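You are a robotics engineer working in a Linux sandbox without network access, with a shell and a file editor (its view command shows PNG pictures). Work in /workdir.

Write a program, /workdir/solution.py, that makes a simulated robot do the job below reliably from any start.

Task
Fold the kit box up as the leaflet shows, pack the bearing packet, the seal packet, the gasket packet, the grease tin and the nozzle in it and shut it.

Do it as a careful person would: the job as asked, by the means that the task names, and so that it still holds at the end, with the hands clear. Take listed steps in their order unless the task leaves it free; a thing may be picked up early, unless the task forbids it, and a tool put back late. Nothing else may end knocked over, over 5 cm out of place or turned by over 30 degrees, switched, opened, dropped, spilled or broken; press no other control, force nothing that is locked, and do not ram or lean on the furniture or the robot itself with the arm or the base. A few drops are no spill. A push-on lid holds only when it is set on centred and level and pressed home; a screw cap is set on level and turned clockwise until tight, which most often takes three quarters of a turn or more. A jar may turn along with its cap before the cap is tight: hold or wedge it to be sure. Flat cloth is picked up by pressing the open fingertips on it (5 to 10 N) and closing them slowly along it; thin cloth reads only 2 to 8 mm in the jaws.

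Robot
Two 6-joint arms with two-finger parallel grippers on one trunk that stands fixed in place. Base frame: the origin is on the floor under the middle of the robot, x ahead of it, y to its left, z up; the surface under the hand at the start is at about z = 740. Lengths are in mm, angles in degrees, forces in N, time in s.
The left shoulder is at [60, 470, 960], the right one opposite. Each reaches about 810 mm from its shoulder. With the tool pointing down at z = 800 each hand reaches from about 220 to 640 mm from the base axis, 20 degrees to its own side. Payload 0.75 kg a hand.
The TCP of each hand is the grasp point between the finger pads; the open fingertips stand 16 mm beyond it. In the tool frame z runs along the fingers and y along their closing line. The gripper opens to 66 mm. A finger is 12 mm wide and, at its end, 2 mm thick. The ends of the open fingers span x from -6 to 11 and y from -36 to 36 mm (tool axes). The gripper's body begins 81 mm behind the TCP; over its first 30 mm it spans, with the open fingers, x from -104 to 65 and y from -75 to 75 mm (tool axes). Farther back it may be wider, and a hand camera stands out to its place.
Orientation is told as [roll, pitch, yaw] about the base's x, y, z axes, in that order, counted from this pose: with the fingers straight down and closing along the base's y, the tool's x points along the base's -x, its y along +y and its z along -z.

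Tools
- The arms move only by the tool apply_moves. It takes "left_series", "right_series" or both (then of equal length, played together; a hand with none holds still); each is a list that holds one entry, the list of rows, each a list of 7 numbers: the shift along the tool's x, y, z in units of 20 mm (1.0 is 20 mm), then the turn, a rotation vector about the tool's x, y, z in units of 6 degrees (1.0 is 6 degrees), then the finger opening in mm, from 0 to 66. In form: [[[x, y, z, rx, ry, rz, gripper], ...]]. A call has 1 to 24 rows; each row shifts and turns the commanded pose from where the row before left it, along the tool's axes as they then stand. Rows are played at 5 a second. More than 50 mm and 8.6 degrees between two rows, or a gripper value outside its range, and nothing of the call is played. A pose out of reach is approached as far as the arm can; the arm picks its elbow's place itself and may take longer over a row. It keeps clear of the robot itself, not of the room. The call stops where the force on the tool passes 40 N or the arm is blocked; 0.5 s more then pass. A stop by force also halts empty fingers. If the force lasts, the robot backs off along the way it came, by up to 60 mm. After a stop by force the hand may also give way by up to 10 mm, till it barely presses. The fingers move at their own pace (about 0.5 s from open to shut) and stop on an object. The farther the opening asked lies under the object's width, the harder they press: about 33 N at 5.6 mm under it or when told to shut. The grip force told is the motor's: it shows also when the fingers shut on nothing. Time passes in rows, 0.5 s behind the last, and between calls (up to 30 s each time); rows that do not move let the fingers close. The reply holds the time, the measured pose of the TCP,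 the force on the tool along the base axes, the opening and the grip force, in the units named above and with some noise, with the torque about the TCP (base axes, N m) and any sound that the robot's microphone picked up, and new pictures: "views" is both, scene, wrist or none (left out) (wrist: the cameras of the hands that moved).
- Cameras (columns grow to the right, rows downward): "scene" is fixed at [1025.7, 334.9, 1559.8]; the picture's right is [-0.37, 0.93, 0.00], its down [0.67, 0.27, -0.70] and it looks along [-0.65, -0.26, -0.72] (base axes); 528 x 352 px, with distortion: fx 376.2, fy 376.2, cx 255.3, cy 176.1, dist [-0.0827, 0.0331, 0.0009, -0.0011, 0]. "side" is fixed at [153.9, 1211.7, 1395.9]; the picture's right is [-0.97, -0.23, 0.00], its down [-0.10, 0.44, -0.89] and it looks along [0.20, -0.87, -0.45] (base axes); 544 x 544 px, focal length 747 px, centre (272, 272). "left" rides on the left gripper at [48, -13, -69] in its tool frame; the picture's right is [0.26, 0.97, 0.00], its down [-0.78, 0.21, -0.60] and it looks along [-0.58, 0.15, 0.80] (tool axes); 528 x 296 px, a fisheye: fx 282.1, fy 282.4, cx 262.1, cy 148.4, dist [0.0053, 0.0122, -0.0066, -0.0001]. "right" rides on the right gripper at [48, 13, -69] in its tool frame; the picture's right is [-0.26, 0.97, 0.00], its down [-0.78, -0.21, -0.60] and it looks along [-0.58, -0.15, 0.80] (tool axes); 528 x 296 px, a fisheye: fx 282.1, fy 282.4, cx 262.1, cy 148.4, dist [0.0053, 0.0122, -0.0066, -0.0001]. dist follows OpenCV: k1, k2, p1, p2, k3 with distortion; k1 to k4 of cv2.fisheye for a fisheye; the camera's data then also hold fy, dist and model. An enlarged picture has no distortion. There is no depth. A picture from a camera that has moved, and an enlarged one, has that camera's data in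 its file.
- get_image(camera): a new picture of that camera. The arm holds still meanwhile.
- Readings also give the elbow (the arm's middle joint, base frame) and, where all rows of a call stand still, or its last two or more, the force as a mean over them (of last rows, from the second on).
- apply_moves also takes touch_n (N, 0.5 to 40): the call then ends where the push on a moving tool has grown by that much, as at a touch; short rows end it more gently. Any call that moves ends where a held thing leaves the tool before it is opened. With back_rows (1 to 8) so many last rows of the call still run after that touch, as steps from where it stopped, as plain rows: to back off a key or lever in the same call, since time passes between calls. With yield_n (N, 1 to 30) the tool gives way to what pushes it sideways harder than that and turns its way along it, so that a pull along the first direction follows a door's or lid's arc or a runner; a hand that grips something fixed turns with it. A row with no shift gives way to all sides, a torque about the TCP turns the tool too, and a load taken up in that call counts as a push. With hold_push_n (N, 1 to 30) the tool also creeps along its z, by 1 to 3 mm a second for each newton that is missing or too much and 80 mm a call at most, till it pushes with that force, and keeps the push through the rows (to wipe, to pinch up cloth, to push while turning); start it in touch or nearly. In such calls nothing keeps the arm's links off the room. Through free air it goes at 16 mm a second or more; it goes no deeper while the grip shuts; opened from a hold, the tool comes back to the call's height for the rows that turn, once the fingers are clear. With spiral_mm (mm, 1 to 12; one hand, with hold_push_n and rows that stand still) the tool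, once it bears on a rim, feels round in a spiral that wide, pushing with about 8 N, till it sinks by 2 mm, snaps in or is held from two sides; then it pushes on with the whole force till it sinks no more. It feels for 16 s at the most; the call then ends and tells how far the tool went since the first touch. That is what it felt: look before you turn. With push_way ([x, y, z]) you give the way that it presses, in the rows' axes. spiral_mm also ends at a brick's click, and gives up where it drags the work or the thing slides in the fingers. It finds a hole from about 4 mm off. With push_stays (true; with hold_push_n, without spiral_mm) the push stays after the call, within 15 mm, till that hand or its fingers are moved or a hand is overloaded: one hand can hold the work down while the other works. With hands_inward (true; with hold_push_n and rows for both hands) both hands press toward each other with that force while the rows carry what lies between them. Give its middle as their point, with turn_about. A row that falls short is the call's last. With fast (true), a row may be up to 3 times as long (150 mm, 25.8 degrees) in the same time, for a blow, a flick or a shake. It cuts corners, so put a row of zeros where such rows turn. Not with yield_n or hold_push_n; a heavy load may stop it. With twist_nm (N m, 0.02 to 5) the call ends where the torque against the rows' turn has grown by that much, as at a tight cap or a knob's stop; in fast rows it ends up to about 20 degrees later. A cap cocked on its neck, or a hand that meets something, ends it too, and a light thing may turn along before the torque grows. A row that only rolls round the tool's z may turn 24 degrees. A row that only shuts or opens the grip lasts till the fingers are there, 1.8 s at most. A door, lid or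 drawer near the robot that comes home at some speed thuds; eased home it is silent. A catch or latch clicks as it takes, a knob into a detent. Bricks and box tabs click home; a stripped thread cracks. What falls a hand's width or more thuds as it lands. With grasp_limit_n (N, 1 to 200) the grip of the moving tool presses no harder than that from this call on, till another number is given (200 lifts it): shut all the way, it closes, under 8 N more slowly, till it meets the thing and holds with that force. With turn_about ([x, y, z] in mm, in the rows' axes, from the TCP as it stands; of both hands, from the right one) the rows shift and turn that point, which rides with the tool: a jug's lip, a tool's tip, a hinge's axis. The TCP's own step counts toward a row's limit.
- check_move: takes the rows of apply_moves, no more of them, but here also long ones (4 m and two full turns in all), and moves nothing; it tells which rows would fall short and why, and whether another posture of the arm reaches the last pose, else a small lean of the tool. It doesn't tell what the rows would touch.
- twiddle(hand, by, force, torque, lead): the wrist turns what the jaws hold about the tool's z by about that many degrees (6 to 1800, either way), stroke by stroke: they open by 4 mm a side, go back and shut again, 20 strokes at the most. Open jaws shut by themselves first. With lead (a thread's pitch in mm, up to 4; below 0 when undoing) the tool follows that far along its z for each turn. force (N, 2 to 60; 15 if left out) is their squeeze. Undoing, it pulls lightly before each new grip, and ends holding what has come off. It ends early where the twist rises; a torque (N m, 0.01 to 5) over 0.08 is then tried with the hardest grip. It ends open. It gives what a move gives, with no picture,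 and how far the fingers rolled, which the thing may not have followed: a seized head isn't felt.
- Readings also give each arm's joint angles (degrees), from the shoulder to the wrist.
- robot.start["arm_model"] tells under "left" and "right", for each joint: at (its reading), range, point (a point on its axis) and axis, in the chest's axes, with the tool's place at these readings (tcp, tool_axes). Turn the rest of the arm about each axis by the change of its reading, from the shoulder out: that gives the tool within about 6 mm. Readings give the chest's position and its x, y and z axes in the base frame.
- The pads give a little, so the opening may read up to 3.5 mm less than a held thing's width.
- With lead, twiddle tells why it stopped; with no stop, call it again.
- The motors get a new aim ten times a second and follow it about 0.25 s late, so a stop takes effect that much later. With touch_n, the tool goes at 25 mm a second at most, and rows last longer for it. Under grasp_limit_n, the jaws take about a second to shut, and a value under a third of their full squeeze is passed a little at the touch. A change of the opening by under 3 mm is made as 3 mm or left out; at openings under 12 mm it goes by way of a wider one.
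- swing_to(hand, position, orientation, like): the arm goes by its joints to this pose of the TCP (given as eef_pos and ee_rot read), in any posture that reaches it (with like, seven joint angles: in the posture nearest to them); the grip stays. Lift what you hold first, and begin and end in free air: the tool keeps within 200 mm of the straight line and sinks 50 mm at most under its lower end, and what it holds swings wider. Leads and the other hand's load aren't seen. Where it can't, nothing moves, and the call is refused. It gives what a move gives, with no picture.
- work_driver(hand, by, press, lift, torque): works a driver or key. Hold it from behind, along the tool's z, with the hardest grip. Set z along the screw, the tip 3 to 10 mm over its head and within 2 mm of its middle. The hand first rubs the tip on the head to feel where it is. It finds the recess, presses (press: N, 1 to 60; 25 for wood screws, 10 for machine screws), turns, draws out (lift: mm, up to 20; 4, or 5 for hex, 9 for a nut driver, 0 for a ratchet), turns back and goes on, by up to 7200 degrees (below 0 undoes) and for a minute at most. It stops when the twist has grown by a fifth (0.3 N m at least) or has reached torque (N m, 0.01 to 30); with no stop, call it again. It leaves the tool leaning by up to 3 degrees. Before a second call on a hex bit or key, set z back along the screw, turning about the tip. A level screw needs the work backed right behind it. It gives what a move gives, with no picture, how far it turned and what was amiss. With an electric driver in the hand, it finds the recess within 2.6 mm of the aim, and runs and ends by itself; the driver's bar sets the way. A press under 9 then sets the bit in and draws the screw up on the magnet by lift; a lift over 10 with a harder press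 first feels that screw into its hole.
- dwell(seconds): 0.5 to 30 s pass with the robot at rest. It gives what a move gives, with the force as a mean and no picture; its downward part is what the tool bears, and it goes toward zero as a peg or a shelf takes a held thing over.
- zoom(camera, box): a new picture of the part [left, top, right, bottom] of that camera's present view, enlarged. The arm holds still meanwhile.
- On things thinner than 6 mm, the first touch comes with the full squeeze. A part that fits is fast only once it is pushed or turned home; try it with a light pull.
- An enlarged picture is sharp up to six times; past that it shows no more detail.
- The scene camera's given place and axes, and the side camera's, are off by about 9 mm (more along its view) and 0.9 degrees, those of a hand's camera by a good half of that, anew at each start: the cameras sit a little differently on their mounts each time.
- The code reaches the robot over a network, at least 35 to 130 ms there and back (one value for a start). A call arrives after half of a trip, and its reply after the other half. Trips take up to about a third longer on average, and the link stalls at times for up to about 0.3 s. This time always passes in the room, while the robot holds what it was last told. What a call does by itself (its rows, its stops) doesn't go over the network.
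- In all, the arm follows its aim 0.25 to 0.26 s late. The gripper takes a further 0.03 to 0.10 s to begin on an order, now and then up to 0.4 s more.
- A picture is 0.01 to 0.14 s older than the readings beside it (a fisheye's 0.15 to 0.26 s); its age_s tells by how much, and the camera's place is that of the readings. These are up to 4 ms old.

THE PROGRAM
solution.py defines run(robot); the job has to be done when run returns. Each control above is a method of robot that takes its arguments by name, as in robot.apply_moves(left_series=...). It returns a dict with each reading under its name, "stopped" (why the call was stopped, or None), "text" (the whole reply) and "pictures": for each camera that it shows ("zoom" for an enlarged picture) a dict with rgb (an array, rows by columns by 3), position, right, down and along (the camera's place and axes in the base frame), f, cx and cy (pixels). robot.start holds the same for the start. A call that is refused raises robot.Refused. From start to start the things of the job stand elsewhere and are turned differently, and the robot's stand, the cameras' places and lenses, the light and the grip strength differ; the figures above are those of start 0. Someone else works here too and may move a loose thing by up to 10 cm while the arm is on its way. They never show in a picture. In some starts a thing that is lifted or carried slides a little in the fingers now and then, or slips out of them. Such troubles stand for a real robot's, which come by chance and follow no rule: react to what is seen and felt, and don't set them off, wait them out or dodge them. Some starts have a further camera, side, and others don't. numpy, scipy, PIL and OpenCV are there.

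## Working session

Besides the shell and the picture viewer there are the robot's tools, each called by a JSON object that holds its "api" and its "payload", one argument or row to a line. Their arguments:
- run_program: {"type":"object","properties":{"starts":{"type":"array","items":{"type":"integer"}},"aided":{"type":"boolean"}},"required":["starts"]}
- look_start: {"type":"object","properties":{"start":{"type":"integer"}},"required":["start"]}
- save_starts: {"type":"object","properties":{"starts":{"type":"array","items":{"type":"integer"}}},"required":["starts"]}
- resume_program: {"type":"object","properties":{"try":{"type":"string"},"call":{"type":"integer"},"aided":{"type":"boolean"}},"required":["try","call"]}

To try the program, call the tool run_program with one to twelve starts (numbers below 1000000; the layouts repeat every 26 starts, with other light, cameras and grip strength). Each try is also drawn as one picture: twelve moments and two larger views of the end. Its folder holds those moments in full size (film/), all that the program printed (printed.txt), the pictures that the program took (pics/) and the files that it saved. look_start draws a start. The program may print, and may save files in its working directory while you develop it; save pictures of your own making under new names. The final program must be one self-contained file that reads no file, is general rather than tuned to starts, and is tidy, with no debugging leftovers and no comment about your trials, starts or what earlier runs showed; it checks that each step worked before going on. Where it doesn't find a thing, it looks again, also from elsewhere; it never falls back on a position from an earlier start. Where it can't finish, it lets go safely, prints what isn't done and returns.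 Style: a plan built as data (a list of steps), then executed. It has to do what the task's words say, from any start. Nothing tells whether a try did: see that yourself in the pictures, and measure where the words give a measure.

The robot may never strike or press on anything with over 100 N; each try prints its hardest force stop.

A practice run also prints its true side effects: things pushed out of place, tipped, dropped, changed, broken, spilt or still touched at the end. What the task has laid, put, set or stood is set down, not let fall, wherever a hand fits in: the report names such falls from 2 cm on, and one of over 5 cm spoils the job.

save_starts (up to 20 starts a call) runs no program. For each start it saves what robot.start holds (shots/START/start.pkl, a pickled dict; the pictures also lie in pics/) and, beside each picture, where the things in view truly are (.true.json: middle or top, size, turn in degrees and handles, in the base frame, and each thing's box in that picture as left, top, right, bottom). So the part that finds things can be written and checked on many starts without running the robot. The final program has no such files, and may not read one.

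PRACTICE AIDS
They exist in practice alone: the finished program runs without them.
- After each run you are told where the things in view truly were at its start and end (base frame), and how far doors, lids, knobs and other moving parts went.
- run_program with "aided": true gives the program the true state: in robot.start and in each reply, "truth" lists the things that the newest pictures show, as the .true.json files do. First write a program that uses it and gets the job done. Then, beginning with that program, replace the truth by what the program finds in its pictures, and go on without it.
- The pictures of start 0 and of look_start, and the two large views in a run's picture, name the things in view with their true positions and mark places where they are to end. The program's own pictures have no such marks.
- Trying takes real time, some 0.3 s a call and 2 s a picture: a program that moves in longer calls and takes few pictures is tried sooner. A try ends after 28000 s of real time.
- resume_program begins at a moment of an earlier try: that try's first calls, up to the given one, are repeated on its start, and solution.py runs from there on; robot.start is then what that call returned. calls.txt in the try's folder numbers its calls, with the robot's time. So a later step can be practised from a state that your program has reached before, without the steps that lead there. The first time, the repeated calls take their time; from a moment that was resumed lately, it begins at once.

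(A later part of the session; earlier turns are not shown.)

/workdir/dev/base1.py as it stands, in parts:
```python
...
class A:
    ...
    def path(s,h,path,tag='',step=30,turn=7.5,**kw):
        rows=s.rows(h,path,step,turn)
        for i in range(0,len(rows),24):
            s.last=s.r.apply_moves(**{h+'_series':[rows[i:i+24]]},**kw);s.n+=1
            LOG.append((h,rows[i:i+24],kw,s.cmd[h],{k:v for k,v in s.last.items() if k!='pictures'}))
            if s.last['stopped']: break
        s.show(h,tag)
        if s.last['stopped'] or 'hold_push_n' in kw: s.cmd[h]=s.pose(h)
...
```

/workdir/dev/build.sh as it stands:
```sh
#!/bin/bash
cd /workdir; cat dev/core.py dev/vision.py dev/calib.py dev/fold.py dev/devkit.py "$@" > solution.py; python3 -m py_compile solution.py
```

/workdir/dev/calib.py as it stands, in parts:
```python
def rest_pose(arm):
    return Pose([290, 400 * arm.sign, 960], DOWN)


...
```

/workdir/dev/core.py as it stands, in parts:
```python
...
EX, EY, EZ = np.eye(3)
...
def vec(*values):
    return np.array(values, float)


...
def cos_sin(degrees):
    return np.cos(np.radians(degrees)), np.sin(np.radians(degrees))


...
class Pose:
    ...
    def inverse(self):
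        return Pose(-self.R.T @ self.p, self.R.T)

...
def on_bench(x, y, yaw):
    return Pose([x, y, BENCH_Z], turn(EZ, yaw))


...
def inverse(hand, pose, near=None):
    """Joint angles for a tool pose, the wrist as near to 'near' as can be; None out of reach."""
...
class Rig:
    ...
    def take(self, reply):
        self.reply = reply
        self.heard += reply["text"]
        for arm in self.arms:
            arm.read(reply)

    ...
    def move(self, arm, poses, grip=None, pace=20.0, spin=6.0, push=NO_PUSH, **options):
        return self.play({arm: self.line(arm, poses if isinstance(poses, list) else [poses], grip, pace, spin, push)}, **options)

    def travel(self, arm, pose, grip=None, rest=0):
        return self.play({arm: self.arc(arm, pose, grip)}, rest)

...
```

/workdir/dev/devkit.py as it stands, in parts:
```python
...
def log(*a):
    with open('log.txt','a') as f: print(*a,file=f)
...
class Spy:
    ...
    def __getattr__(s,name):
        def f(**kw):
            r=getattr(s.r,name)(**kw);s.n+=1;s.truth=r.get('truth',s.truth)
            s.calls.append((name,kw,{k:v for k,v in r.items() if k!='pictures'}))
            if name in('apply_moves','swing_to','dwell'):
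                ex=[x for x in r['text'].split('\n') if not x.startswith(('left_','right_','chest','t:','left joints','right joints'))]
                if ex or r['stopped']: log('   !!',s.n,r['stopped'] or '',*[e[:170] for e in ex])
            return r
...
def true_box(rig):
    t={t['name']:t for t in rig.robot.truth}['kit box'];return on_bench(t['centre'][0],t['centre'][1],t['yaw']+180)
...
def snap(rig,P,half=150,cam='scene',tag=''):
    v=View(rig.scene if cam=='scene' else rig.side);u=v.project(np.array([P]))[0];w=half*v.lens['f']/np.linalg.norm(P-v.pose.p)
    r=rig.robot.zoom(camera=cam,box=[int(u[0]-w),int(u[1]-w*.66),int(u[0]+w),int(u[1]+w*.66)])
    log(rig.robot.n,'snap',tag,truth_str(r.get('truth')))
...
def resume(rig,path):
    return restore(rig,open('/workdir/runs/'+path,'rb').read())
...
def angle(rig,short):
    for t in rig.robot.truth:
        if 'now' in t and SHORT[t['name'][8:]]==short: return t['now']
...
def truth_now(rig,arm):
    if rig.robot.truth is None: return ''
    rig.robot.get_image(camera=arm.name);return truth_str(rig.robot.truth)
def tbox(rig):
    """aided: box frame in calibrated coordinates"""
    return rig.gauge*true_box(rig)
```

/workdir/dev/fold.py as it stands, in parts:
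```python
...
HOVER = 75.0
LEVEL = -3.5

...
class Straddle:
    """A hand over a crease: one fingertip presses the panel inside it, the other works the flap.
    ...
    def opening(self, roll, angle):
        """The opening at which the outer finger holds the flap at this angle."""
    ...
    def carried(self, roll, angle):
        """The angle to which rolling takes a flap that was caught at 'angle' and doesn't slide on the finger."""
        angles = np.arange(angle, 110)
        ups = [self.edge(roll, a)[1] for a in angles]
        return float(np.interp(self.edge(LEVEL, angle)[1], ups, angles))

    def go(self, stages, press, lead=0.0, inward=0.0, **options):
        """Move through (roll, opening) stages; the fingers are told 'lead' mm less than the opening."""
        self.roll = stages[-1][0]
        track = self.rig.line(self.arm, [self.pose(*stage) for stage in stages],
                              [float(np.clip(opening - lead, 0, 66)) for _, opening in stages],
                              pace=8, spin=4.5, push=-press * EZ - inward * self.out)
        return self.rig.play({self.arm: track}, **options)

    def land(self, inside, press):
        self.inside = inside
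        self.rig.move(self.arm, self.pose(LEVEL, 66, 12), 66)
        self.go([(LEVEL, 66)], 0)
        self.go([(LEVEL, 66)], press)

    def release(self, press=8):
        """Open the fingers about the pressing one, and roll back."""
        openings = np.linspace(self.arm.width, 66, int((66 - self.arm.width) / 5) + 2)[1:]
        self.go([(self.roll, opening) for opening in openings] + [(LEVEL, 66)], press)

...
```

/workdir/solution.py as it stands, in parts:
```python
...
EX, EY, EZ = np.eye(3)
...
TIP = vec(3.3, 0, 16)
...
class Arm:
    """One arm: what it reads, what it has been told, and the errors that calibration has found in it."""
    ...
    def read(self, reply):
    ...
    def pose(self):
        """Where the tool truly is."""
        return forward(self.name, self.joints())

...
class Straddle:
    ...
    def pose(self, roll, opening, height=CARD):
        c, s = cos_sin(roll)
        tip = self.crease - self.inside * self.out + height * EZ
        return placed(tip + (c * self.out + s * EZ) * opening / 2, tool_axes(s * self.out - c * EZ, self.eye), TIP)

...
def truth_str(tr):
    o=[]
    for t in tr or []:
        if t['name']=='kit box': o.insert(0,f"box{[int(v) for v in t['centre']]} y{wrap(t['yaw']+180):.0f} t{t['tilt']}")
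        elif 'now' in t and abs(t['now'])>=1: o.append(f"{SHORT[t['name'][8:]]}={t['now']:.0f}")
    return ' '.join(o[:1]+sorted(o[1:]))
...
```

```bash
cd /workdir; cat $(ls -d runs/*|tail -1)/log.txt
```

```text
RS 9 4
  caught 56.3 61.0 0.0
  rolled 47.0 51.5 0.0 51 box[408, 78, 741] y2 t0
  rest box[405, 81, 742] y2 t0
  caught 51.5 61.0 1.0
  rolled 42.6 46.7 0.1 51 box[416, 77, 742] y2 t0
  rest box[413, 81, 742] y2 t0
LS 13 4
  caught 51.8 61.0 4.4
  rolled 44.2 47.0 0.1 51 box[400, 81, 742] y3 t0
  rest box[401, 80, 742] y3 t0
  caught 52.5 61.0 3.9
  rolled 45.1 47.7 0.1 51 box[393, 79, 742] y4 t0
  rest box[393, 78, 742] y4 t0
RW 13 0
  caught 51.8 61.0 3.8
  rolled 46.4 43.6 10.3 61 box[399, 83, 742] y4 t0 RW=50
   !! 70 stopped in row 1 (right hand): the force on the tool passed its limit at 50 N (the readings are from after the stop); the commanded pose is now the measured one stops so far: 1, the hardest at 50 N stopped in row 1 (right hand): the force on the tool passed its limit at 50 N (the readings are from after the stop); the commanded pose is now the measured one
  rest box[400, 83, 742] y3 t0 RW=20
   !! 72  stops so far: 1, the hardest at 50 N
  caught 45.8 56.9 0.0
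   !! 73  stops so far: 1, the hardest at 50 N
  rolled 28.2 30.8 0.1 86 box[400, 83, 742] y3 t0 RW=10
   !! 75  stops so far: 1, the hardest at 50 N
  rest box[403, 83, 742] y4 t0 RW=10
   !! 77  stops so far: 1, the hardest at 50 N
   !! 78  stops so far: 1, the hardest at 50 N
LW 13 6
   !! 79  stops so far: 1, the hardest at 50 N
   !! 80  stops so far: 1, the hardest at 50 N
   !! 81  stops so far: 1, the hardest at 50 N
   !! 82  stops so far: 1, the hardest at 50 N
  caught 52.5 61.0 4.5
   !! 83  stops so far: 1, the hardest at 50 N
  rolled 43.5 44.3 0.0 61 box[391, 82, 742] y2 t0 LW=10 RW=10
   !! 85  stops so far: 1, the hardest at 50 N
  rest box[393, 83, 742] y3 t0 LW=10 RW=10
   !! 87  stops so far: 1, the hardest at 50 N
  caught 51.2 59.5 4.3
   !! 88  stops so far: 1, the hardest at 50 N
  rolled 36.8 40.0 0.0 73 box[385, 82, 742] y2 t0 LW=10 RW=10
   !! 90  stops so far: 1, the hardest at 50 N
  rest box[386, 83, 742] y2 t0 LW=10 RW=10
   !! 92  stops so far: 1, the hardest at 50 N
   !! 93  stops so far: 1, the hardest at 50 N
FL 16 0
   !! 94  stops so far: 1, the hardest at 50 N
   !! 95  stops so far: 1, the hardest at 50 N
   !! 96  stops so far: 1, the hardest at 50 N
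   !! 97  stops so far: 1, the hardest at 50 N
  caught 58.6 61.0 15.5
   !! 98 stopped in row 8 (right hand): the force on the tool passed its limit at 44 N (the readings are from after the stop); the commanded pose is now the measured one stops so far: 2, the hardest at 50 N stopped in row 8 (right hand): the force on the tool passed its limit at 44 N (the readings are from after the stop); the commanded pose is now the measured one
  rolled 57.0 50.5 0.0 61 box[390, 85, 742] y3 t0 FL=14 LW=10 RW=10
   !! 100  stops so far: 2, the hardest at 50 N
  rest box[389, 85, 742] y3 t0 FL=14 LW=10 RW=10
   !! 102  stops so far: 2, the hardest at 50 N
  caught 49.0 58.6 0.8
   !! 103 stopped in row 10 (right hand): the force on the tool passed its limit at 40 N (the readings are from after the stop); the commanded pose is now the measured one stops so far: 3, the hardest at 50 N stopped in row 10 (right hand): the force on the tool passed its limit at 40 N (the readings are from after the stop); the commanded pose is now the measured one
  rolled 51.5 36.6 0.1 77 box[391, 90, 742] y3 t0 FL=16 LW=10 RW=10
   !! 105  stops so far: 3, the hardest at 50 N
  rest box[391, 94, 742] y3 t0 FL=16 LW=10 RW=10
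   !! 107  stops so far: 3, the hardest at 50 N
108 snap  box[391, 94, 742] y3 t0 FL=16 LW=10 RW=10
```

```bash
cd /workdir; cat > tmp/an.py <<'E'
import sys,pickle;sys.path.insert(0,'/workdir')
from solution import *
run=sys.argv[1];lo,hi=int(sys.argv[2]),int(sys.argv[3]);ck=sys.argv[4] if len(sys.argv)>4 else '009_start0/ck_cal.pkl'
st,_,_,n0,place=pickle.load(open('/workdir/runs/'+ck,'rb'))
arms={h:Arm(h) for h in('left','right')}
for h in arms: arms[h].__dict__.update(st[h])
for i,(n,kw,r) in enumerate(pickle.load(open(f'/workdir/runs/{run}/calls.pkl','rb')),n0+1):
    if n!='apply_moves':
        if lo<=i<=hi: print(i,n,truth_str(r.get('truth')))
        continue
    for h,a in arms.items():
        old=a.reading;a.read(r);a.side=np.clip(a.side+(a.reading-old)/.06,-1,1)
        if h+'_series' in kw and lo<=i<=hi:
            P=a.pose();print(i,h[0],len(kw[h+'_series'][0]),'F1',P(TIP+EY*a.width/2)-(0,0,740),'F2',P(TIP-EY*a.width/2)-(0,0,740),'w',a.width,'cmd %.1f'%kw[h+'_series'][0][-1][6],'g',r[h+'_gripper_force'],'F',a.force,'T',r[h+'_ft_torque'])
E
python3 tmp/an.py 022_start0 32 55; python3 tmp/an.py 022_start0 63 71;python3 tmp/an.py 022_start0 94 100
```

```text
32 l 13 F1 [313.3 124.9  74.3] F2 [247.4 122.2  74.4] w 65.9 cmd 66.0 g 0.0 F [-3.3  5.2  1.1] T [0.05, 0.06, 0.06]
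33 l 4 F1 [313.4 126.2  11.2] F2 [247.7 123.9   7.5] w 65.9 cmd 66.0 g 0.0 F [ 1.  -0.8  1.3] T [0.0, 0.04, -0.01]
34 l 2 F1 [313.3 126.5   4.7] F2 [247.5 124.2   1. ] w 65.9 cmd 66.0 g 0.0 F [0.2 3.8 9. ] T [0.07, 0.37, -0.09]
35 l 8 F1 [312.7 126.6   4.3] F2 [247.3 124.    0.6] w 65.6 cmd 66.0 g 0.0 F [ 1.8  1.  33.3] T [0.03, 1.13, -0.19]
36 l 6 F1 [306.2 127.8   2.6] F2 [250.  125.7  -0.1] w 56.3 cmd 51.0 g 0.0 F [-12.8   8.2  28.6] T [0.11, -0.71, 0.25]
37 l 10 F1 [319.3 123.5   2.9] F2 [280.4 121.7  29.1] w 47.0 cmd 46.2 g 0.0 F [-13.9   9.3  32.3] T [0.39, -0.16, 0.2]
38 get_image box[408, 78, 741] y2 t0
39 l 18 F1 [315.2 126.7   4.2] F2 [249.5 123.5   0.3] w 65.9 cmd 66.0 g 0.1 F [ 3.5 -4.7  4.2] T [0.05, 0.27, 0.03]
40 get_image box[405, 81, 742] y2 t0
41 l 10 F1 [304.1 126.3   2.6] F2 [252.7 124.5  -0.1] w 51.5 cmd 51.0 g 1.0 F [-12.4   4.9  29.6] T [0.36, 0.05, 0.16]
42 l 10 F1 [316.7 122.7   3.1] F2 [281.5 121.2  27. ] w 42.6 cmd 46.1 g 0.1 F [-12.7   7.4  26.6] T [0.3, -0.11, 0.13]
43 get_image box[416, 77, 742] y2 t0
44 l 19 F1 [313.8 126.9   3.6] F2 [248.1 124.1  -0.1] w 65.9 cmd 66.0 g 0.0 F [ 3.1 -5.   3.8] T [0.09, 0.24, 0.04]
45 get_image box[413, 81, 742] y2 t0
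46 l 7 F1 [314.2 126.   75.8] F2 [248.3 123.6  75.8] w 65.9 cmd 66.0 g 0.1 F [-0.5 -0.1 -3. ] T [-0.07, 0.0, 0.05]
47 l 11 F1 [542.2 135.3  76.9] F2 [476.4 132.2  77.1] w 65.9 cmd 66.0 g 0.1 F [-7.8  6.2 -0.2] T [-0.07, 0.0, 0.12]
48 l 4 F1 [543.1 133.6   9.2] F2 [477.3 131.2  13. ] w 65.9 cmd 66.0 g 0.0 F [-8.9  6.4  1.9] T [0.01, -0.06, 0.07]
49 l 2 F1 [544.3 132.9   1.1] F2 [478.5 130.5   4.7] w 65.9 cmd 66.0 g 0.1 F [-4.4  2.5  1.7] T [0.06, 0.03, 0.05]
50 l 8 F1 [545.1 132.3  -1. ] F2 [479.9 130.1   2.5] w 65.3 cmd 66.0 g 0.0 F [-3.5  2.5 22.9] T [0.26, -0.51, 0.12]
51 l 6 F1 [532.1 132.9  -0.7] F2 [480.5 130.8   2.2] w 51.8 cmd 51.0 g 4.4 F [12.2 -4.7 14.6] T [0.11, -0.38, 0.0]
52 l 10 F1 [506.7 132.6  28.7] F2 [470.6 131.3   3.2] w 44.2 cmd 46.2 g 0.1 F [ 2.4  0.7 17.7] T [0.29, 0.23, 0.12]
53 get_image box[400, 81, 742] y3 t0
54 l 19 F1 [540.6 133.8  -0.3] F2 [475.4 131.3   3.7] w 65.3 cmd 66.0 g 0.1 F [-8.5  5.7  9.5] T [0.12, -0.25, 0.08]
55 get_image box[401, 80, 742] y3 t0
63 r 13 F1 [ 274.3 -146.4   75.2] F2 [ 340.1 -141.8   75. ] w 65.9 cmd 66.0 g 0.0 F [-3.8 -3.7  1.2] T [-0.05, 0.03, -0.09]
64 r 4 F1 [ 276.7 -150.9    6.8] F2 [ 342.3 -146.1   10.7] w 65.9 cmd 66.0 g 0.1 F [1.  0.1 2.8] T [-0.02, 0.03, 0.04]
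65 r 2 F1 [ 276.5 -150.8    0.5] F2 [ 342.1 -145.9    4.5] w 65.9 cmd 66.0 g 0.2 F [-1.  -2.3  8.8] T [-0.12, 0.37, 0.06]
66 r 8 F1 [ 276.7 -150.8    0.3] F2 [ 341.7 -146.1    4.2] w 65.3 cmd 66.0 g 0.0 F [ 2.1  0.3 29.9] T [-0.1, 0.98, 0.11]
67 r 5 F1 [ 283.4 -150.4    0.1] F2 [ 335.  -146.4    2.7] w 51.8 cmd 51.0 g 3.8 F [-7.7 -5.9 27.2] T [0.08, -0.69, -0.14]
68 r 10 F1 [ 301.1 -144.4   29.9] F2 [ 339.  -141.4    3.4] w 46.4 cmd 42.8 g 10.3 F [-14.1 -12.6  33.8] T [-0.19, -0.24, -0.12]
69 get_image box[399, 83, 742] y4 t0 RW=50
70 r 18 F1 [ 297.8 -144.4   33.7] F2 [ 338.7 -141.     4.1] w 50.6 cmd 66.0 g 0.2 F [1.1 0.2 4.5] T [0.0, -0.2, 0.03]
71 get_image box[400, 83, 742] y3 t0 RW=20
94 r 4 F1 [ 384.6 -174.9   10.5] F2 [ 387.4 -240.6    6.8] w 65.9 cmd 66.0 g 0.0 F [0.4 0.4 1.5] T [-0.05, 0.04, -0.05]
95 r 2 F1 [ 384.7 -175.3    4.1] F2 [ 387.4 -241.1    0.5] w 65.9 cmd 66.0 g 0.1 F [-3.5 -1.1 11. ] T [-0.45, 0.06, -0.14]
96 r 8 F1 [ 384.8 -175.6    4. ] F2 [ 387.6 -241.3    0.1] w 65.9 cmd 66.0 g 0.0 F [-4.1 -1.  36.4] T [-1.22, -0.01, -0.23]
97 r 5 F1 [ 386.  -179.7    2.8] F2 [ 387.6 -238.2   -0.2] w 58.6 cmd 51.0 g 15.5 F [-6.6 -7.2 33.9] T [-0.23, -0.02, -0.18]
98 r 10 F1 [ 389.7 -176.3    3.9] F2 [ 391.1 -229.4   24.5] w 57.0 cmd 42.9 g 0.0 F [3.3 2.8 3.6] T [0.05, -0.03, -0.02]
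99 get_image box[390, 85, 742] y3 t0 FL=14 LW=10 RW=10
100 r 16 F1 [ 389.6 -176.5    4.8] F2 [ 392.6 -242.1    0.6] w 65.9 cmd 66.0 g 0.0 F [5.  3.7 7.5] T [-0.38, 0.09, 0.04]
```

```bash
cd /workdir; python3 tmp/an.py 021_start0 33 38;python3 tmp/an.py 021_start0 50 58; python3 tmp/an.py 017_start0 32 42
```

```text
33 l 4 F1 [313.2 126.8  11.2] F2 [247.4 124.    8.5] w 65.9 cmd 66.0 g 0.0 F [ 1.1 -0.9  1.3] T [0.0, 0.05, -0.02]
34 l 2 F1 [312.5 127.4   3.9] F2 [246.7 124.5   1.2] w 65.9 cmd 66.0 g 0.1 F [-1.9  2.2  8. ] T [0.16, -0.15, 0.06]
35 l 7 F1 [312.6 126.8   3.6] F2 [246.8 123.9   0.7] w 65.9 cmd 66.0 g 0.0 F [ 2.3 -0.4 28.7] T [0.2, 0.73, -0.14]
36 l 5 F1 [311.2 127.6   2.6] F2 [251.4 125.3   0.4] w 59.8 cmd 34.7 g 9.5 F [-6.5  7.  24.4] T [0.18, -0.62, 0.2]
37 l 10 F1 [312.4 126.2   3. ] F2 [282.3 124.8  23.7] w 36.5 cmd 34.7 g 0.0 F [-6.   8.6 23.9] T [0.27, -0.18, 0.05]
38 l 17 F1 [314.7 125.2   3.2] F2 [248.9 122.6   3.2] w 65.9 cmd 66.0 g 0.1 F [ 4.4 -4.7  2.4] T [0.04, -0.14, -0.1]
50 get_image box[400, 78, 742] y1 t0 RS=7
51 l 10 F1 [532.8 130.2  76.6] F2 [466.9 128.8  76.4] w 65.9 cmd 66.0 g 0.1 F [-7.7  6.3  0.8] T [-0.02, -0.05, 0.03]
52 l 4 F1 [530.1 127.3  10.4] F2 [464.2 126.   13. ] w 65.9 cmd 66.0 g 0.0 F [-9.4  5.9  1.6] T [0.12, 0.01, 0.06]
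53 l 2 F1 [531.3 127.    1.9] F2 [465.4 125.6   4.4] w 65.9 cmd 66.0 g 0.0 F [-5.6  4.9  1.9] T [0.04, 0.02, 0.04]
54 l 7 F1 [531.9 126.3  -0.8] F2 [466.4 124.8   1.9] w 65.6 cmd 66.0 g 0.1 F [-3.7  1.  20. ] T [0.21, -0.21, 0.16]
55 l 5 F1 [523.5 128.2  -0.3] F2 [466.  126.4   2.1] w 57.6 cmd 34.7 g 9.6 F [ 9.9 -7.5 11.4] T [0.08, 0.46, 0.06]
56 l 10 F1 [494.1 128.3  23.2] F2 [466.  127.6   3.7] w 34.2 cmd 34.7 g 0.0 F [ 1.2 -2.1 13. ] T [0.16, 0.11, 0.03]
57 l 18 F1 [528.7 129.1   2.1] F2 [462.8 127.9   2.4] w 65.9 cmd 66.0 g 0.1 F [-7.7  5.  10.7] T [0.05, 0.39, -0.02]
58 l 7 F1 [530.7 129.   72.2] F2 [464.8 127.9  72.4] w 65.9 cmd 66.0 g 0.2 F [ 0.7  0.2 -3. ] T [-0.07, -0.04, 0.03]
32 l 14 F1 [317.2  78.2  39.8] F2 [251.4  76.4  36.6] w 65.9 cmd 66.0 g 0.0 F [-2.9  4.9  1.7] T [0.08, 0.01, 0.02]
33 l 6 F1 [315.5  80.7   4.2] F2 [249.7  78.5   1.2] w 65.9 cmd 66.0 g 0.0 F [-0.6  2.2  8. ] T [0.01, 0.33, -0.08]
34 l 8 F1 [315.   80.5   3.7] F2 [249.2  78.    0.9] w 65.9 cmd 66.0 g 0.0 F [ 0.6  1.1 28.8] T [0.17, 0.06, 0.04]
35 l 7 F1 [313.8  81.6   2.7] F2 [253.   79.4   0.2] w 60.8 cmd 13.0 g 9.0 F [-5.6  2.4 28.3] T [0.44, -0.71, 0.33]
36 get_image box[395, 81, 741] y2 t0
37 l 5 F1 [314.4  81.7   3. ] F2 [255.2  79.6  13.6] w 60.2 cmd 13.0 g 6.2 F [-9.3 11.6 29.1] T [0.32, -0.91, 0.29]
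38 l 4 F1 [314.9  81.    3. ] F2 [259.9  79.1  23.1] w 58.6 cmd 13.0 g 6.8 F [-11.   13.3  30.5] T [0.4, -0.69, 0.28]
39 get_image box[395, 80, 741] y2 t0 RS=30
40 l 4 F1 [316.5  79.    3. ] F2 [267.   77.1  31.2] w 57.0 cmd 13.0 g 6.0 F [-10.4  12.9  30.6] T [0.47, -0.5, 0.3]
41 l 4 F1 [317.5  77.1   3.1] F2 [275.1  75.6  37.2] w 54.4 cmd 13.0 g 7.6 F [-12.   14.3  32.1] T [0.28, -0.23, 0.05]
42 get_image box[398, 78, 741] y2 t0 RS=53
```

```bash
cd /workdir; python3 - <<'E'
s=open('dev/fold.py').read()
s=s.replace("LEVEL = -3.5","LEVEL = -2.2")
s=s[:s.index("    def release(")]+'''    def release(self):
        """Ease the press, open the fingers about the pressing one, and roll back."""
        width = self.arm.width
        self.go([(self.roll, width)], 9, lead=1)
        self.go([(self.roll, opening) for opening in np.linspace(width, 66, int((66 - width) / 4) + 2)[1:]] + [(LEVEL, 66)], 9)

    def lift(self, height):
        self.rig.move(self.arm, [self.pose(LEVEL, 66), self.pose(0, 66, height)], 66)

    def stroke(self, angle, press, squeeze, inward, roll=32):
        """Catch the edge of the flap that rests at 'angle' and roll it up; gives the angle reached, or None at a slip."""
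        span = self.opening(LEVEL, angle)
        self.go([(LEVEL, span)], press, lead=12, inward=inward, rest=5, grasp_limit_n=9)
        slack = self.arm.width - span
        log("  caught", self.arm.width, round(span, 1), self.rig.reply[self.arm.name + "_gripper_force"])
        stages = [(r, self.opening(r, self.carried(r, angle)) + slack) for r in np.r_[LEVEL, LEVEL, np.arange(0, roll + 1, 4.0)]]
        self.go(stages, press, lead=7, inward=inward, grasp_limit_n=squeeze)
        held = self.rig.reply[self.arm.name + "_gripper_force"] > 3
        log("  rolled", self.arm.width, round(stages[-1][1], 1), self.rig.reply[self.arm.name + "_gripper_force"],
            round(self.carried(roll, angle)), self.arm.force, truth_now(self.rig, self.arm))
        return self.carried(roll, angle) if held else None
'''
open('dev/fold.py','w').write(s)
s=open('dev/devkit.py').read()
s=s.replace("'left joints','right joints'))]","'left joints','right joints','stops so far'))]").replace("log('   !!',s.n,r['stopped'] or '',*[e[:170] for e in ex])","log('   !!',s.n,*[e[:130] for e in ex])")
open('dev/devkit.py','w').write(s)
E
cat > tmp/e.py <<'E'
def experiment(rig):
    place=resume(rig,'009_start0/ck_cal.pkl');rig.gauge=on_bench(*place)*true_box(rig).inverse()
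    L,R=rig.left,rig.right
    for arm,pt,out,eye,w,nm,G,inw,P in ((L,(-86.5,45),(-1,0),(0,1),46.7,'RS',13,3,20),(L,(86.5,45),(1,0),(0,1),46.7,'LS',14,3,24),
                   (R,(-82.3,-220),(-1,0),(0,-1),38.7,'RW',13,0,20),(R,(82.3,-220),(1,0),(0,-1),38.7,'LW',14,3,24),(R,(0,-282.6),(0,-1),(-1,0),38.9,'FL',13,3,18)):
        if nm=='RW': rig.travel(L,rest_pose(L))
        b=tbox(rig);h=Straddle(rig,arm,b(vec(*pt,0)),b.R@vec(*out,0),b.R@vec(*eye,0),w);h.inside=61-w
        rig.travel(arm,h.pose(0,66,HOVER),66);log(rig.robot.n,nm,G,inw)
        h.land(61-w,P);a=0
        for k in range(2):
            h.go([(LEVEL,66)],P);h.stroke(a,P,G,inw);h.release();log('  rest',truth_now(rig,arm));a=angle(rig,nm)
        h.lift(HOVER)
    snap(rig,tbox(rig).p,250)
E
dev/build.sh tmp/e.py
```

```text
(no output)
```

{"api": "resume_program", "payload": {
  "try": "009_start0",
  "call": 31,
  "aided": true
}}

```text
start 0: the program ran to its end; ended at 237 s after 97 calls; force stops 0; side effects: none; picture: runs/023_start0/film.png
truly, at the start (base frame, mm): kit box middle [395.0, 81.0, 741.0], turned -178.0 degrees; bearing packet middle [542.0, 337.0, 754.0], turned 144.0 degrees; kit box inside top [395.0, 80.0, 743.0], turned -178.0 degrees; seal packet middle [380.0, 363.0, 753.0], turned 2.0 degrees; gasket packet middle [480.0, 474.0, 749.0], turned 61.0 degrees; grease tin middle [295.0, -305.0, 751.0], turned -36.0 degrees; nozzle middle [463.0, -413.0, 755.0], turned -95.0 degrees; kit box back wall middle [398.0, -24.0, 741.0], turned to -0.0 degrees (shut 90.0, open 0.0); kit box right back ear middle [288.0, -26.0, 741.0], turned to 0.0 degrees (shut 90.0, open 0.0); kit box lid middle [401.0, -124.0, 741.0], turned to 0.0 degrees (shut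 90.0, open 0.0); kit box right lid wing middle [301.0, -130.0, 741.0], turned to 0.0 degrees (shut 90.0, open 0.0); kit box inner wall middle [391.0, 240.0, 741.0], turned to 0.0 degrees (shut 90.0, open 0.0); kit box right side middle [285.0, 78.0, 741.0], turned to 0.0 degrees (shut 90.0, open 0.0); kit box wall top middle [392.0, 213.0, 741.0], turned to -0.0 degrees (shut 90.0, open 0.0); kit box left back ear middle [508.0, -20.0, 741.0], turned to 0.0 degrees (shut 90.0, open 0.0); kit box front wall middle [392.0, 187.0, 741.0], turned to -0.0 degrees (shut 90.0, open 0.0)
truly, at the end (base frame, mm): kit box middle [387.0, 83.0, 742.0], turned -177.0 degrees; bearing packet middle [542.0, 337.0, 754.0], turned 144.0 degrees; kit box inside top [388.0, 81.0, 743.0], turned -177.0 degrees; seal packet middle [380.0, 363.0, 753.0], turned 2.0 degrees; gasket packet middle [480.0, 474.0, 749.0], turned 61.0 degrees; grease tin middle [295.0, -305.0, 751.0], turned -36.0 degrees; nozzle middle [463.0, -413.0, 755.0], turned -95.0 degrees; kit box lid flap middle [403.0, -213.0, 754.0], turned to 41.9 degrees (shut 90.0, open 0.0); kit box lid middle [398.0, -122.0, 741.0], turned to 0.0 degrees (shut 90.0, open 0.0); kit box right lid wing middle [302.0, -131.0, 752.0], turned to 35.7 degrees (shut 90.0, open 0.0); kit box left lid wing middle [498.0, -120.0, 742.0], turned to 0.2 degrees (shut 90.0, open 0.0); kit box back wall middle [393.0, -23.0, 742.0], turned to -0.0 degrees (shut 90.0, open 0.0); kit box right back ear middle [283.0, -28.0, 742.0], turned to 0.1 degrees (shut 90.0, open 0.0); kit box left back ear middle [503.0, -16.0, 742.0], turned to 0.0 degrees (shut 90.0, open 0.0); kit box inner wall middle [379.0, 241.0, 742.0], turned to -0.0 degrees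 (shut 90.0, open 0.0); kit box wall top middle [380.0, 215.0, 742.0], turned to -0.0 degrees (shut 90.0, open 0.0)
truly, parts that move: kit box back wall turns from 90 (shut) to 0 (open) degrees: -0 at the start, -0.1 to -0 on the way, -0 at the end; kit box right back ear turns from 90 (shut) to 0 (open) degrees: 0 at the start, 0 to 0.1 on the way, 0.1 at the end; kit box lid turns from 90 (shut) to 0 (open) degrees: 0 at the start, 0 to 0.1 on the way, 0 at the end; kit box right lid wing turns from 90 (shut) to 0 (open) degrees: 0 at the start, 0 to 71.2 on the way, 35.7 at the end; kit box inner wall turns from 90 (shut) to 0 (open) degrees: 0 at the start, 0 to 0 on the way, -0 at the end; kit box right side turns from 90 (shut) to 0 (open) degrees: 0 at the start, 0 to 0.8 on the way, 0.1 at the end; kit box wall top turns from 90 (shut) to 0 (open) degrees: -0 at the start, -0 to -0 on the way, -0 at the end; kit box left back ear turns from 90 (shut) to 0 (open) degrees: 0 at the start, 0 to 0 on the way, 0 at the end
```

```bash
cd /workdir; cat $(ls -d runs/*|tail -1)/log.txt
```

```text
32 RS 13 3
  caught 60.5 61.1 9.1
  rolled 48.6 56.8 0.1 44 [-11.3   8.8  27.3] box[400, 79, 741] y2 t0
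  rest box[399, 80, 741] y2 t0
  caught 59.5 61.1 7.2
  rolled 46.1 55.7 0.0 44 [-12.1   9.2  27.3] box[400, 79, 741] y2 t0
  rest box[400, 80, 742] y2 t0
51 LS 14 3
  caught 57.3 61.1 5.4
  rolled 44.5 53.6 0.1 44 [ 0.9 -0.2 21.6] box[389, 81, 741] y3 t0
  rest box[391, 80, 742] y3 t0
  caught 50.9 61.1 6.1
  rolled 41.0 47.1 0.0 44 [ 2.   0.1 22.4] box[383, 80, 742] y4 t0
  rest box[387, 77, 742] y5 t0
71 RW 13 0
  caught 57.3 61.1 8.8
  rolled 43.8 51.0 0.0 53 [-8.4 -7.4 25.7] box[390, 78, 742] y5 t0 RW=19
  rest box[391, 77, 742] y5 t0 RW=19
  caught 53.4 57.8 8.2
  rolled 43.8 42.2 10.8 74 [-11.3 -12.   30.4] box[392, 77, 742] y4 t0 RW=71
  rest box[393, 75, 742] y4 t0 RW=36
90 LW 14 3
  caught 61.4 61.1 9.1
  rolled 47.0 55.1 0.0 53 [ 2.5  0.2 20.4] box[388, 73, 742] y3 t0 RW=36
  rest box[389, 74, 742] y4 t0 RW=36
  caught 58.2 61.1 7.4
  rolled 42.9 51.9 0.0 53 [-0.5 -1.2 22.5] box[386, 73, 742] y3 t0 RW=36
  rest box[387, 74, 742] y3 t0 RW=36
109 FL 13 3
  caught 61.8 61.1 8.7
  rolled 53.8 55.6 9.6 53 [ -9.1 -12.1  26.4] box[388, 77, 742] y4 t0 FL=54 RW=36
  rest box[388, 78, 742] y3 t0 FL=23 RW=36
  caught 54.7 56.4 5.9
  rolled 34.9 42.1 0.1 79 [ -7.4 -11.3  24.5] box[389, 82, 742] y4 t0 FL=82 RW=36
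  rest box[388, 83, 742] y3 t0 FL=42 RW=36
128 snap  box[387, 83, 742] y3 t0 FL=42 RW=36
```

```bash
cd /workdir; python3 tmp/an.py 023_start0 34 46 | cut -c1-150;python3 tmp/an.py 023_start0 54 58| cut -c1-150; python3 tmp/an.py 023_start0 74 78| cut -c1-150; python3 tmp/an.py 023_start0 93 97| cut -c1-150;  python3 tmp/an.py 023_start0 112 116| cut -c1-150
```

```text
34 l 2 F1 [313.4 127.    3.9] F2 [247.6 124.5   1.7] w 65.9 cmd 66.0 g 0.1 F [-2.   2.5  8.1] T [0.16, -0.15, 0.05]
35 l 7 F1 [313.3 126.6   3.5] F2 [247.5 124.1   0.6] w 65.9 cmd 66.0 g 0.0 F [-1.2  0.3 25.7] T [0.11, -0.31, 0.06]
36 l 1 F1 [313.2 126.6   3.4] F2 [247.4 124.1   0.6] w 65.9 cmd 66.0 g 0.0 F [-0.2  0.5 25. ] T [0.11, -0.27, 0.08]
37 l 6 F1 [312.2 128.    2.6] F2 [251.8 125.5   0.6] w 60.5 cmd 49.1 g 9.1 F [-10.7   6.2  23.9] T [0.17, -0.63, 0.22]
38 l 11 F1 [317.5 125.4   3.1] F2 [275.7 123.4  27.9] w 48.6 cmd 49.8 g 0.1 F [-11.3   8.8  27.3] T [0.35, -0.25, 0.18]
39 get_image box[400, 79, 741] y2 t0
40 l 4 F1 [317.2 125.2   3.3] F2 [277.1 123.9  27.8] w 47.0 cmd 47.6 g 0.1 F [-4.6  4.4 14.9] T [0.16, -0.16, 0.09]
41 l 13 F1 [316.2 125.7   3. ] F2 [250.4 123.1   0.4] w 65.9 cmd 66.0 g 0.7 F [ 3.8 -4.9  3.2] T [0.1, -0.18, -0.08]
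42 get_image box[399, 80, 741] y2 t0
43 l 4 F1 [315.2 126.3   2.7] F2 [249.4 123.7  -0.1] w 65.9 cmd 66.0 g 0.5 F [ 2.7 -3.4 10. ] T [0.05, -0.4, 0.03]
44 l 6 F1 [313.7 127.5   2.5] F2 [254.3 125.1   0.5] w 59.5 cmd 49.1 g 7.2 F [-9.5  4.1 24. ] T [0.13, -0.6, 0.16]
45 l 11 F1 [316.4 125.9   2.9] F2 [276.8 124.   26.4] w 46.1 cmd 48.7 g 0.0 F [-12.1   9.2  27.3] T [0.37, -0.22, 0.16]
46 get_image box[400, 79, 741] y2 t0
54 l 8 F1 [530.9 130.3  -0.4] F2 [465.1 127.5   2.1] w 65.9 cmd 66.0 g 0.1 F [ 0.3 -1.9 22.1] T [0.18, 0.77, 0.11]
55 l 1 F1 [530.7 130.1  -0.3] F2 [465.2 127.4   2.2] w 65.6 cmd 66.0 g 0.1 F [-0.4 -0.2 22.9] T [0.14, 0.78, 0.06]
56 l 6 F1 [518.5 131.5  -0.7] F2 [461.3 129.1   2. ] w 57.3 cmd 49.1 g 5.4 F [11.  -3.9 16.2] T [0.01, 0.53, -0.04]
57 l 11 F1 [496.5 131.8  26.3] F2 [458.5 130.3   3.2] w 44.5 cmd 46.6 g 0.1 F [ 0.9 -0.2 21.6] T [0.24, 0.32, 0.03]
58 get_image box[389, 81, 741] y3 t0
74 r 7 F1 [ 273.9 -152.8    0.3] F2 [ 339.5 -146.9    3.1] w 65.9 cmd 66.0 g 0.1 F [ 1.8 -1.1 25.1] T [-0.17, 0.24, 0.08]
75 r 1 F1 [ 274.  -152.8    0.3] F2 [ 339.5 -146.9    3.1] w 65.9 cmd 66.0 g 0.1 F [ 0.6  0.4 25.9] T [-0.19, 0.34, 0.11]
76 r 6 F1 [ 282.  -152.8    0.6] F2 [ 338.9 -147.1    2.7] w 57.3 cmd 49.1 g 8.8 F [-3.7 -2.8 21. ] T [-0.03, -0.65, -0.19]
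77 r 11 F1 [ 302.8 -148.4   25.9] F2 [ 340.2 -144.8    3.5] w 43.8 cmd 44.0 g 0.0 F [-8.4 -7.4 25.7] T [-0.2, -0.22, -0.06]
78 get_image box[390, 78, 742] y5 t0 RW=19
93 r 8 F1 [ 463.1 -136.2    2.8] F2 [ 528.8 -131.4    0.4] w 65.9 cmd 66.0 g 0.2 F [-1.5 -0.9 24.8] T [-0.13, 0.75, 0.05]
94 r 1 F1 [ 463.1 -136.2    2.8] F2 [ 528.8 -131.4    0.4] w 65.9 cmd 66.0 g 0.0 F [-1.4 -1.  24.5] T [-0.12, 0.8, 0.07]
95 r 6 F1 [ 458.9 -137.3    3.4] F2 [ 520.1 -133.1    0.6] w 61.4 cmd 49.1 g 9.1 F [11.4  4.4 14.9] T [-0.05, 0.17, 0.06]
96 r 11 F1 [ 456.1 -138.8    4. ] F2 [ 496.1 -135.6   28.3] w 47.0 cmd 48.1 g 0.0 F [ 2.5  0.2 20.4] T [-0.17, 0.23, -0.05]
97 get_image box[388, 73, 742] y3 t0 RW=36
112 r 6 F1 [ 391.5 -182.4    3.1] F2 [ 395.3 -248.1    0.3] w 65.9 cmd 66.0 g 0.1 F [-0.7  1.4 22.4] T [0.31, -0.03, 0.02]
113 r 1 F1 [ 391.5 -182.3    3.1] F2 [ 395.2 -248.1    0.3] w 65.9 cmd 66.0 g 0.0 F [-1.4  1.5 22.1] T [0.4, -0.02, 0.0]
114 r 6 F1 [ 391.5 -182.3    2.8] F2 [ 395.1 -244.     0.5] w 61.8 cmd 49.1 g 8.7 F [-4.6 -9.  22.4] T [0.61, 0.04, 0.14]
115 r 11 F1 [ 393.9 -179.4    3.8] F2 [ 396.5 -225.4   31.6] w 53.8 cmd 48.6 g 9.6 F [ -9.1 -12.1  26.4] T [0.1, 0.14, -0.03]
116 get_image box[388, 77, 742] y4 t0 FL=54 RW=36
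```

```bash
cd /workdir; cat > tmp/e.py <<'E'
def state(rig,h,nm,tag):
    arm=h.arm;truth_now(rig,arm);al=angle(rig,nm);P=arm.pose()
    tips=sorted([P(TIP+s*EY*arm.width/2) for s in(-1,1)],key=lambda p:p@h.out)
    A,B=[vec((p-h.crease)@h.out,p[2]-740) for p in tips];c,s=cos_sin(al)
    log(rig.robot.n,tag,'al',al,'A',A,'Brel',vec((B-(0,1.5))@(c,s)-h.width,(B-(0,1.5))@(-s,c)+1.5),'w',arm.width,'g',rig.reply[arm.name+'_gripper_force'],'Fo %.0f Fz %.0f'%(arm.force@h.out,arm.force[2]))
def experiment(rig):
    place=resume(rig,'009_start0/ck_cal.pkl');rig.gauge=on_bench(*place)*true_box(rig).inverse()
    L,R=rig.left,rig.right
    for arm,pt,out,eye,w,nm,G,P in ((L,(-86.5,45),(-1,0),(0,1),46.7,'RS',13,20),(L,(86.5,45),(1,0),(0,1),46.7,'LS',9,24),
                   (R,(82.3,-220),(1,0),(0,-1),38.7,'LW',11,24)):
        if nm=='LW': rig.travel(L,rest_pose(L))
        b=tbox(rig);h=Straddle(rig,arm,b(vec(*pt,0)),b.R@vec(*out,0),b.R@vec(*eye,0),w);h.inside=61-w
        rig.travel(arm,h.pose(0,66,HOVER),66);log(rig.robot.n,nm,G)
        h.land(61-w,P);state(rig,h,nm,'land')
        def go(r,**kw):
            o=h.opening(r,h.carried(r,0));h.go([(r,o)],P,lead=o-47,**kw)
        go(LEVEL,rest=6,grasp_limit_n=G);state(rig,h,nm,'catch')
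        rig.take(rig.robot.dwell(seconds=3));state(rig,h,nm,'wait')
        for r in (-1,0,2,4,7,10,14,18,23,28):
            go(r);state(rig,h,nm,f'r{r}')
            if arm.width<50: break
        h.release();h.lift(HOVER);truth_now(rig,arm)
E
dev/build.sh tmp/e.py
```

```text
(no output)
```

{"api": "resume_program", "payload": {
  "try": "009_start0",
  "call": 31,
  "aided": true
}}

```text
start 0: the program ran to its end; ended at 149 s after 82 calls; force stops 0; side effects: none; picture: runs/024_start0/film.png
truly, at the start (base frame, mm): kit box middle [395.0, 81.0, 741.0], turned -178.0 degrees; bearing packet middle [542.0, 337.0, 754.0], turned 144.0 degrees; kit box inside top [395.0, 80.0, 743.0], turned -178.0 degrees; seal packet middle [380.0, 363.0, 753.0], turned 2.0 degrees; gasket packet middle [480.0, 474.0, 749.0], turned 61.0 degrees; grease tin middle [295.0, -305.0, 751.0], turned -36.0 degrees; nozzle middle [463.0, -413.0, 755.0], turned -95.0 degrees; kit box back wall middle [398.0, -24.0, 741.0], turned to -0.0 degrees (shut 90.0, open 0.0); kit box right back ear middle [288.0, -26.0, 741.0], turned to 0.0 degrees (shut 90.0, open 0.0); kit box lid middle [401.0, -124.0, 741.0], turned to 0.0 degrees (shut 90.0, open 0.0); kit box right lid wing middle [301.0, -130.0, 741.0], turned to 0.0 degrees (shut 90.0, open 0.0); kit box inner wall middle [391.0, 240.0, 741.0], turned to 0.0 degrees (shut 90.0, open 0.0); kit box right side middle [285.0, 78.0, 741.0], turned to 0.0 degrees (shut 90.0, open 0.0); kit box wall top middle [392.0, 213.0, 741.0], turned to -0.0 degrees (shut 90.0, open 0.0); kit box left back ear middle [508.0, -20.0, 741.0], turned to 0.0 degrees (shut 90.0, open 0.0); kit box front wall middle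 [392.0, 187.0, 741.0], turned to -0.0 degrees (shut 90.0, open 0.0)
truly, at the end (base frame, mm): kit box middle [392.0, 79.0, 742.0], turned -178.0 degrees; bearing packet middle [542.0, 337.0, 754.0], turned 144.0 degrees; kit box inside top [392.0, 77.0, 743.0], turned -178.0 degrees; seal packet middle [380.0, 363.0, 753.0], turned 2.0 degrees; gasket packet middle [480.0, 474.0, 749.0], turned 61.0 degrees; grease tin middle [295.0, -305.0, 751.0], turned -36.0 degrees; nozzle middle [463.0, -413.0, 755.0], turned -95.0 degrees; kit box left lid wing middle [500.0, -125.0, 742.0], turned to 0.1 degrees (shut 90.0, open 0.0); kit box lid middle [400.0, -126.0, 741.0], turned to 0.0 degrees (shut 90.0, open 0.0); kit box left back ear middle [506.0, -21.0, 742.0], turned to 0.0 degrees (shut 90.0, open 0.0); kit box lid flap middle [404.0, -222.0, 742.0], turned to 0.1 degrees (shut 90.0, open 0.0); kit box back wall middle [396.0, -26.0, 742.0], turned to -0.0 degrees (shut 90.0, open 0.0); kit box right lid wing middle [300.0, -133.0, 742.0], turned to 0.0 degrees (shut 90.0, open 0.0); kit box left side middle [502.0, 83.0, 742.0], turned to 0.2 degrees (shut 90.0, open 0.0); kit box right back ear middle [287.0, -30.0, 747.0], turned to 0.0 degrees (shut 90.0, open 0.0); kit box inner wall middle [386.0, 237.0, 742.0], turned to -0.0 degrees (shut 90.0, open 0.0)
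truly, parts that move: kit box back wall turns from 90 (shut) to 0 (open) degrees: -0 at the start, -0.1 to -0 on the way, -0 at the end; kit box right back ear turns from 90 (shut) to 0 (open) degrees: 0 at the start, 0 to 0 on the way, 0 at the end; kit box lid turns from 90 (shut) to 0 (open) degrees: 0 at the start, 0 to 0.1 on the way, 0 at the end; kit box right lid wing turns from 90 (shut) to 0 (open) degrees: 0 at the start, 0 to 0 on the way, 0 at the end; kit box inner wall turns from 90 (shut) to 0 (open) degrees: 0 at the start, 0 to 0 on the way, -0 at the end; kit box right side turns from 90 (shut) to 0 (open) degrees: 0 at the start, 0 to 32.2 on the way, 13.8 at the end; kit box wall top turns from 90 (shut) to 0 (open) degrees: -0 at the start, -0 to -0 on the way, -0 at the end; kit box left back ear turns from 90 (shut) to 0 (open) degrees: 0 at the start, 0 to 0 on the way, 0 at the end
```

```bash
cd /workdir; cat $(ls -d runs/*|tail -1)/log.txt
```

```text
32 RS 13
36 land al 0.0 A [-14.    3.5] Brel [4.8 0.7] w 65.6 g 0.0 Fo 0 Fz 28
38 catch al 0.9 A [-12.3   2.7] Brel [0.7 0. ] w 59.8 g 12.9 Fo 5 Fz 24
40 wait al 0.9 A [-12.4   2.7] Brel [0.7 0. ] w 59.8 g 12.2 Fo 5 Fz 24
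42 r-1 al 2.3 A [-12.2   2.7] Brel [0.9 0. ] w 59.8 g 12.5 Fo 5 Fz 26
44 r0 al 3.2 A [-12.2   2.8] Brel [0.9 0.1] w 59.8 g 12.0 Fo 5 Fz 24
46 r2 al 6.1 A [-12.4   2.6] Brel [ 0.8 -0.2] w 59.8 g 11.8 Fo 7 Fz 25
48 r4 al 8.5 A [-12.4   2.8] Brel [ 0.5 -0. ] w 59.5 g 10.7 Fo 6 Fz 27
50 r7 al 12.5 A [-12.3   2.9] Brel [ 0.5 -0. ] w 59.2 g 10.4 Fo 7 Fz 26
52 r10 al 16.5 A [-12.5   2.9] Brel [0.3 0. ] w 58.9 g 12.6 Fo 8 Fz 27
54 r14 al 21.3 A [-12.7   2.9] Brel [ 0.  -0.1] w 58.6 g 11.2 Fo 9 Fz 28
56 r18 al 26.6 A [-12.7   2.8] Brel [-0.2 -0.2] w 57.9 g 12.5 Fo 8 Fz 28
58 r23 al 32.2 A [-13.   3.] Brel [-0.5  0.1] w 57.3 g 9.7 Fo 11 Fz 29
60 r28 al 13.8 A [-10.2   3.1] Brel [-9.6 17. ] w 48.0 g 0.0 Fo 7 Fz 25
65 LS 9
69 land al 0.0 A [-11.7   1.9] Brel [ 7.2 -0.4] w 65.6 g 0.1 Fo 8 Fz 24
71 catch al 0.1 A [-12.3   2.2] Brel [-1.7 -0. ] w 57.3 g 9.2 Fo 10 Fz 15
73 wait al 0.2 A [-12.3   2.2] Brel [-1.8 -0.1] w 57.3 g 10.0 Fo 8 Fz 16
75 r-1 al 1.5 A [-12.7   2.4] Brel [-2.1  0.2] w 57.3 g 8.6 Fo 9 Fz 15
77 r0 al 2.6 A [-12.6   2.1] Brel [-2.  0.] w 57.3 g 8.8 Fo 8 Fz 16
79 r2 al 5.0 A [-12.6   2.2] Brel [-2.3  0. ] w 57.0 g 9.0 Fo 9 Fz 16
81 r4 al 7.1 A [-12.6   2.2] Brel [-2.3  0.2] w 57.0 g 8.5 Fo 9 Fz 15
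83 r7 al 0.2 A [-13.2   2.3] Brel [-12.1   7.4] w 48.0 g 0.0 Fo 3 Fz 16
89 LW 11
93 land al 0.1 A [-20.8   3.1] Brel [6.3 0.6] w 65.9 g 0.0 Fo 5 Fz 26
95 catch al 0.8 A [-20.6   3.5] Brel [-0.1  1.1] w 59.2 g 9.4 Fo 11 Fz 17
97 wait al 0.8 A [-20.8   3.5] Brel [-0.3  1.1] w 59.2 g 8.6 Fo 10 Fz 16
99 r-1 al 2.9 A [-21.2   3.5] Brel [-0.7  1. ] w 59.2 g 8.9 Fo 10 Fz 14
101 r0 al 3.8 A [-21.8   3.5] Brel [-1.3  1. ] w 59.2 g 9.1 Fo 10 Fz 15
103 r2 al 7.0 A [-22.4   3.5] Brel [-1.7  1.1] w 59.2 g 9.9 Fo 10 Fz 15
105 r4 al 9.8 A [-23.    3.7] Brel [-2.4  1.5] w 58.9 g 8.8 Fo 9 Fz 15
107 r7 al 13.8 A [-23.6   3.4] Brel [-3.   1.6] w 58.6 g 9.8 Fo 9 Fz 16
109 r10 al 0.1 A [-24.2   3.5] Brel [-15.2  11. ] w 48.3 g 0.0 Fo 1 Fz 17
```

```bash
cd /workdir; cat > tmp/e.py <<'E'
def state(rig,h,nm,tag,look=True):
    arm=h.arm
    if look: truth_now(rig,arm)
    al=(angle(rig,nm) or 0) if look else 0;P=arm.pose()
    tips=sorted([P(TIP+s*EY*arm.width/2) for s in(-1,1)],key=lambda p:p@h.out)
    A,B=[vec((p-h.crease)@h.out,p[2]-740) for p in tips];c,s=cos_sin(al)
    d=1000*np.dot(rig.reply[arm.name+'_ft_torque'],np.cross(h.out,EZ))/max(arm.force[2],5)
    log(rig.robot.n,tag,'al',al,'A',A,'Brel',vec((B-(0,1.5))@(c,s)-h.width,(B-(0,1.5))@(-s,c)+1.5),'w',arm.width,'g',rig.reply[arm.name+'_gripper_force'],'Fo %.0f Fz %.0f d %.0f'%(arm.force@h.out,arm.force[2],d))
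    return d
def experiment(rig):
    place=resume(rig,'009_start0/ck_cal.pkl');rig.gauge=on_bench(*place)*true_box(rig).inverse()
    L,R=rig.left,rig.right
    for arm,pt,out,eye,w,nm,G,P in ((L,(86.5,45),(1,0),(0,1),46.7,'LS',12,22),(L,(-86.5,45),(-1,0),(0,1),46.7,'RS',12,20),
                   (R,(82.3,-220),(1,0),(0,-1),38.7,'LW',12,22)):
        if nm=='LW': rig.travel(L,rest_pose(L))
        b=tbox(rig);h=Straddle(rig,arm,b(vec(*pt,0)),b.R@vec(*out,0),b.R@vec(*eye,0),w);h.inside=59-w
        rig.travel(arm,h.pose(0,64,HOVER),64);log(rig.robot.n,nm,G)
        rig.move(arm,h.pose(-4.5,64,12));rig.move(arm,h.pose(-4.5,64,5),push=-2*EZ);state(rig,h,nm,'land',0)
        h.inside=67-w;rig.move(arm,h.pose(-4.5,64,5),push=-2*EZ-1.5*h.out,pace=3);state(rig,h,nm,'slid',0)
        for r in np.arange(-3.6,-1,.3):
            h.go([(r,64)],P)
            if state(rig,h,nm,f'r{r:.1f}',0)<-8: break
        r0=r
        def go(r,**kw):
            o=h.opening(r,h.carried(r,0))+64-67;h.go([(r,o)],P,lead=o-50,**kw)
        go(r0,rest=4,grasp_limit_n=G);state(rig,h,nm,'catch')
        for r in (0,6,12,20,28,36):
            go(r);state(rig,h,nm,f'r{r}')
            if arm.width<51: break
        h.release();h.lift(HOVER);truth_now(rig,arm)
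E
dev/build.sh tmp/e.py
```

```text
(no output)
```

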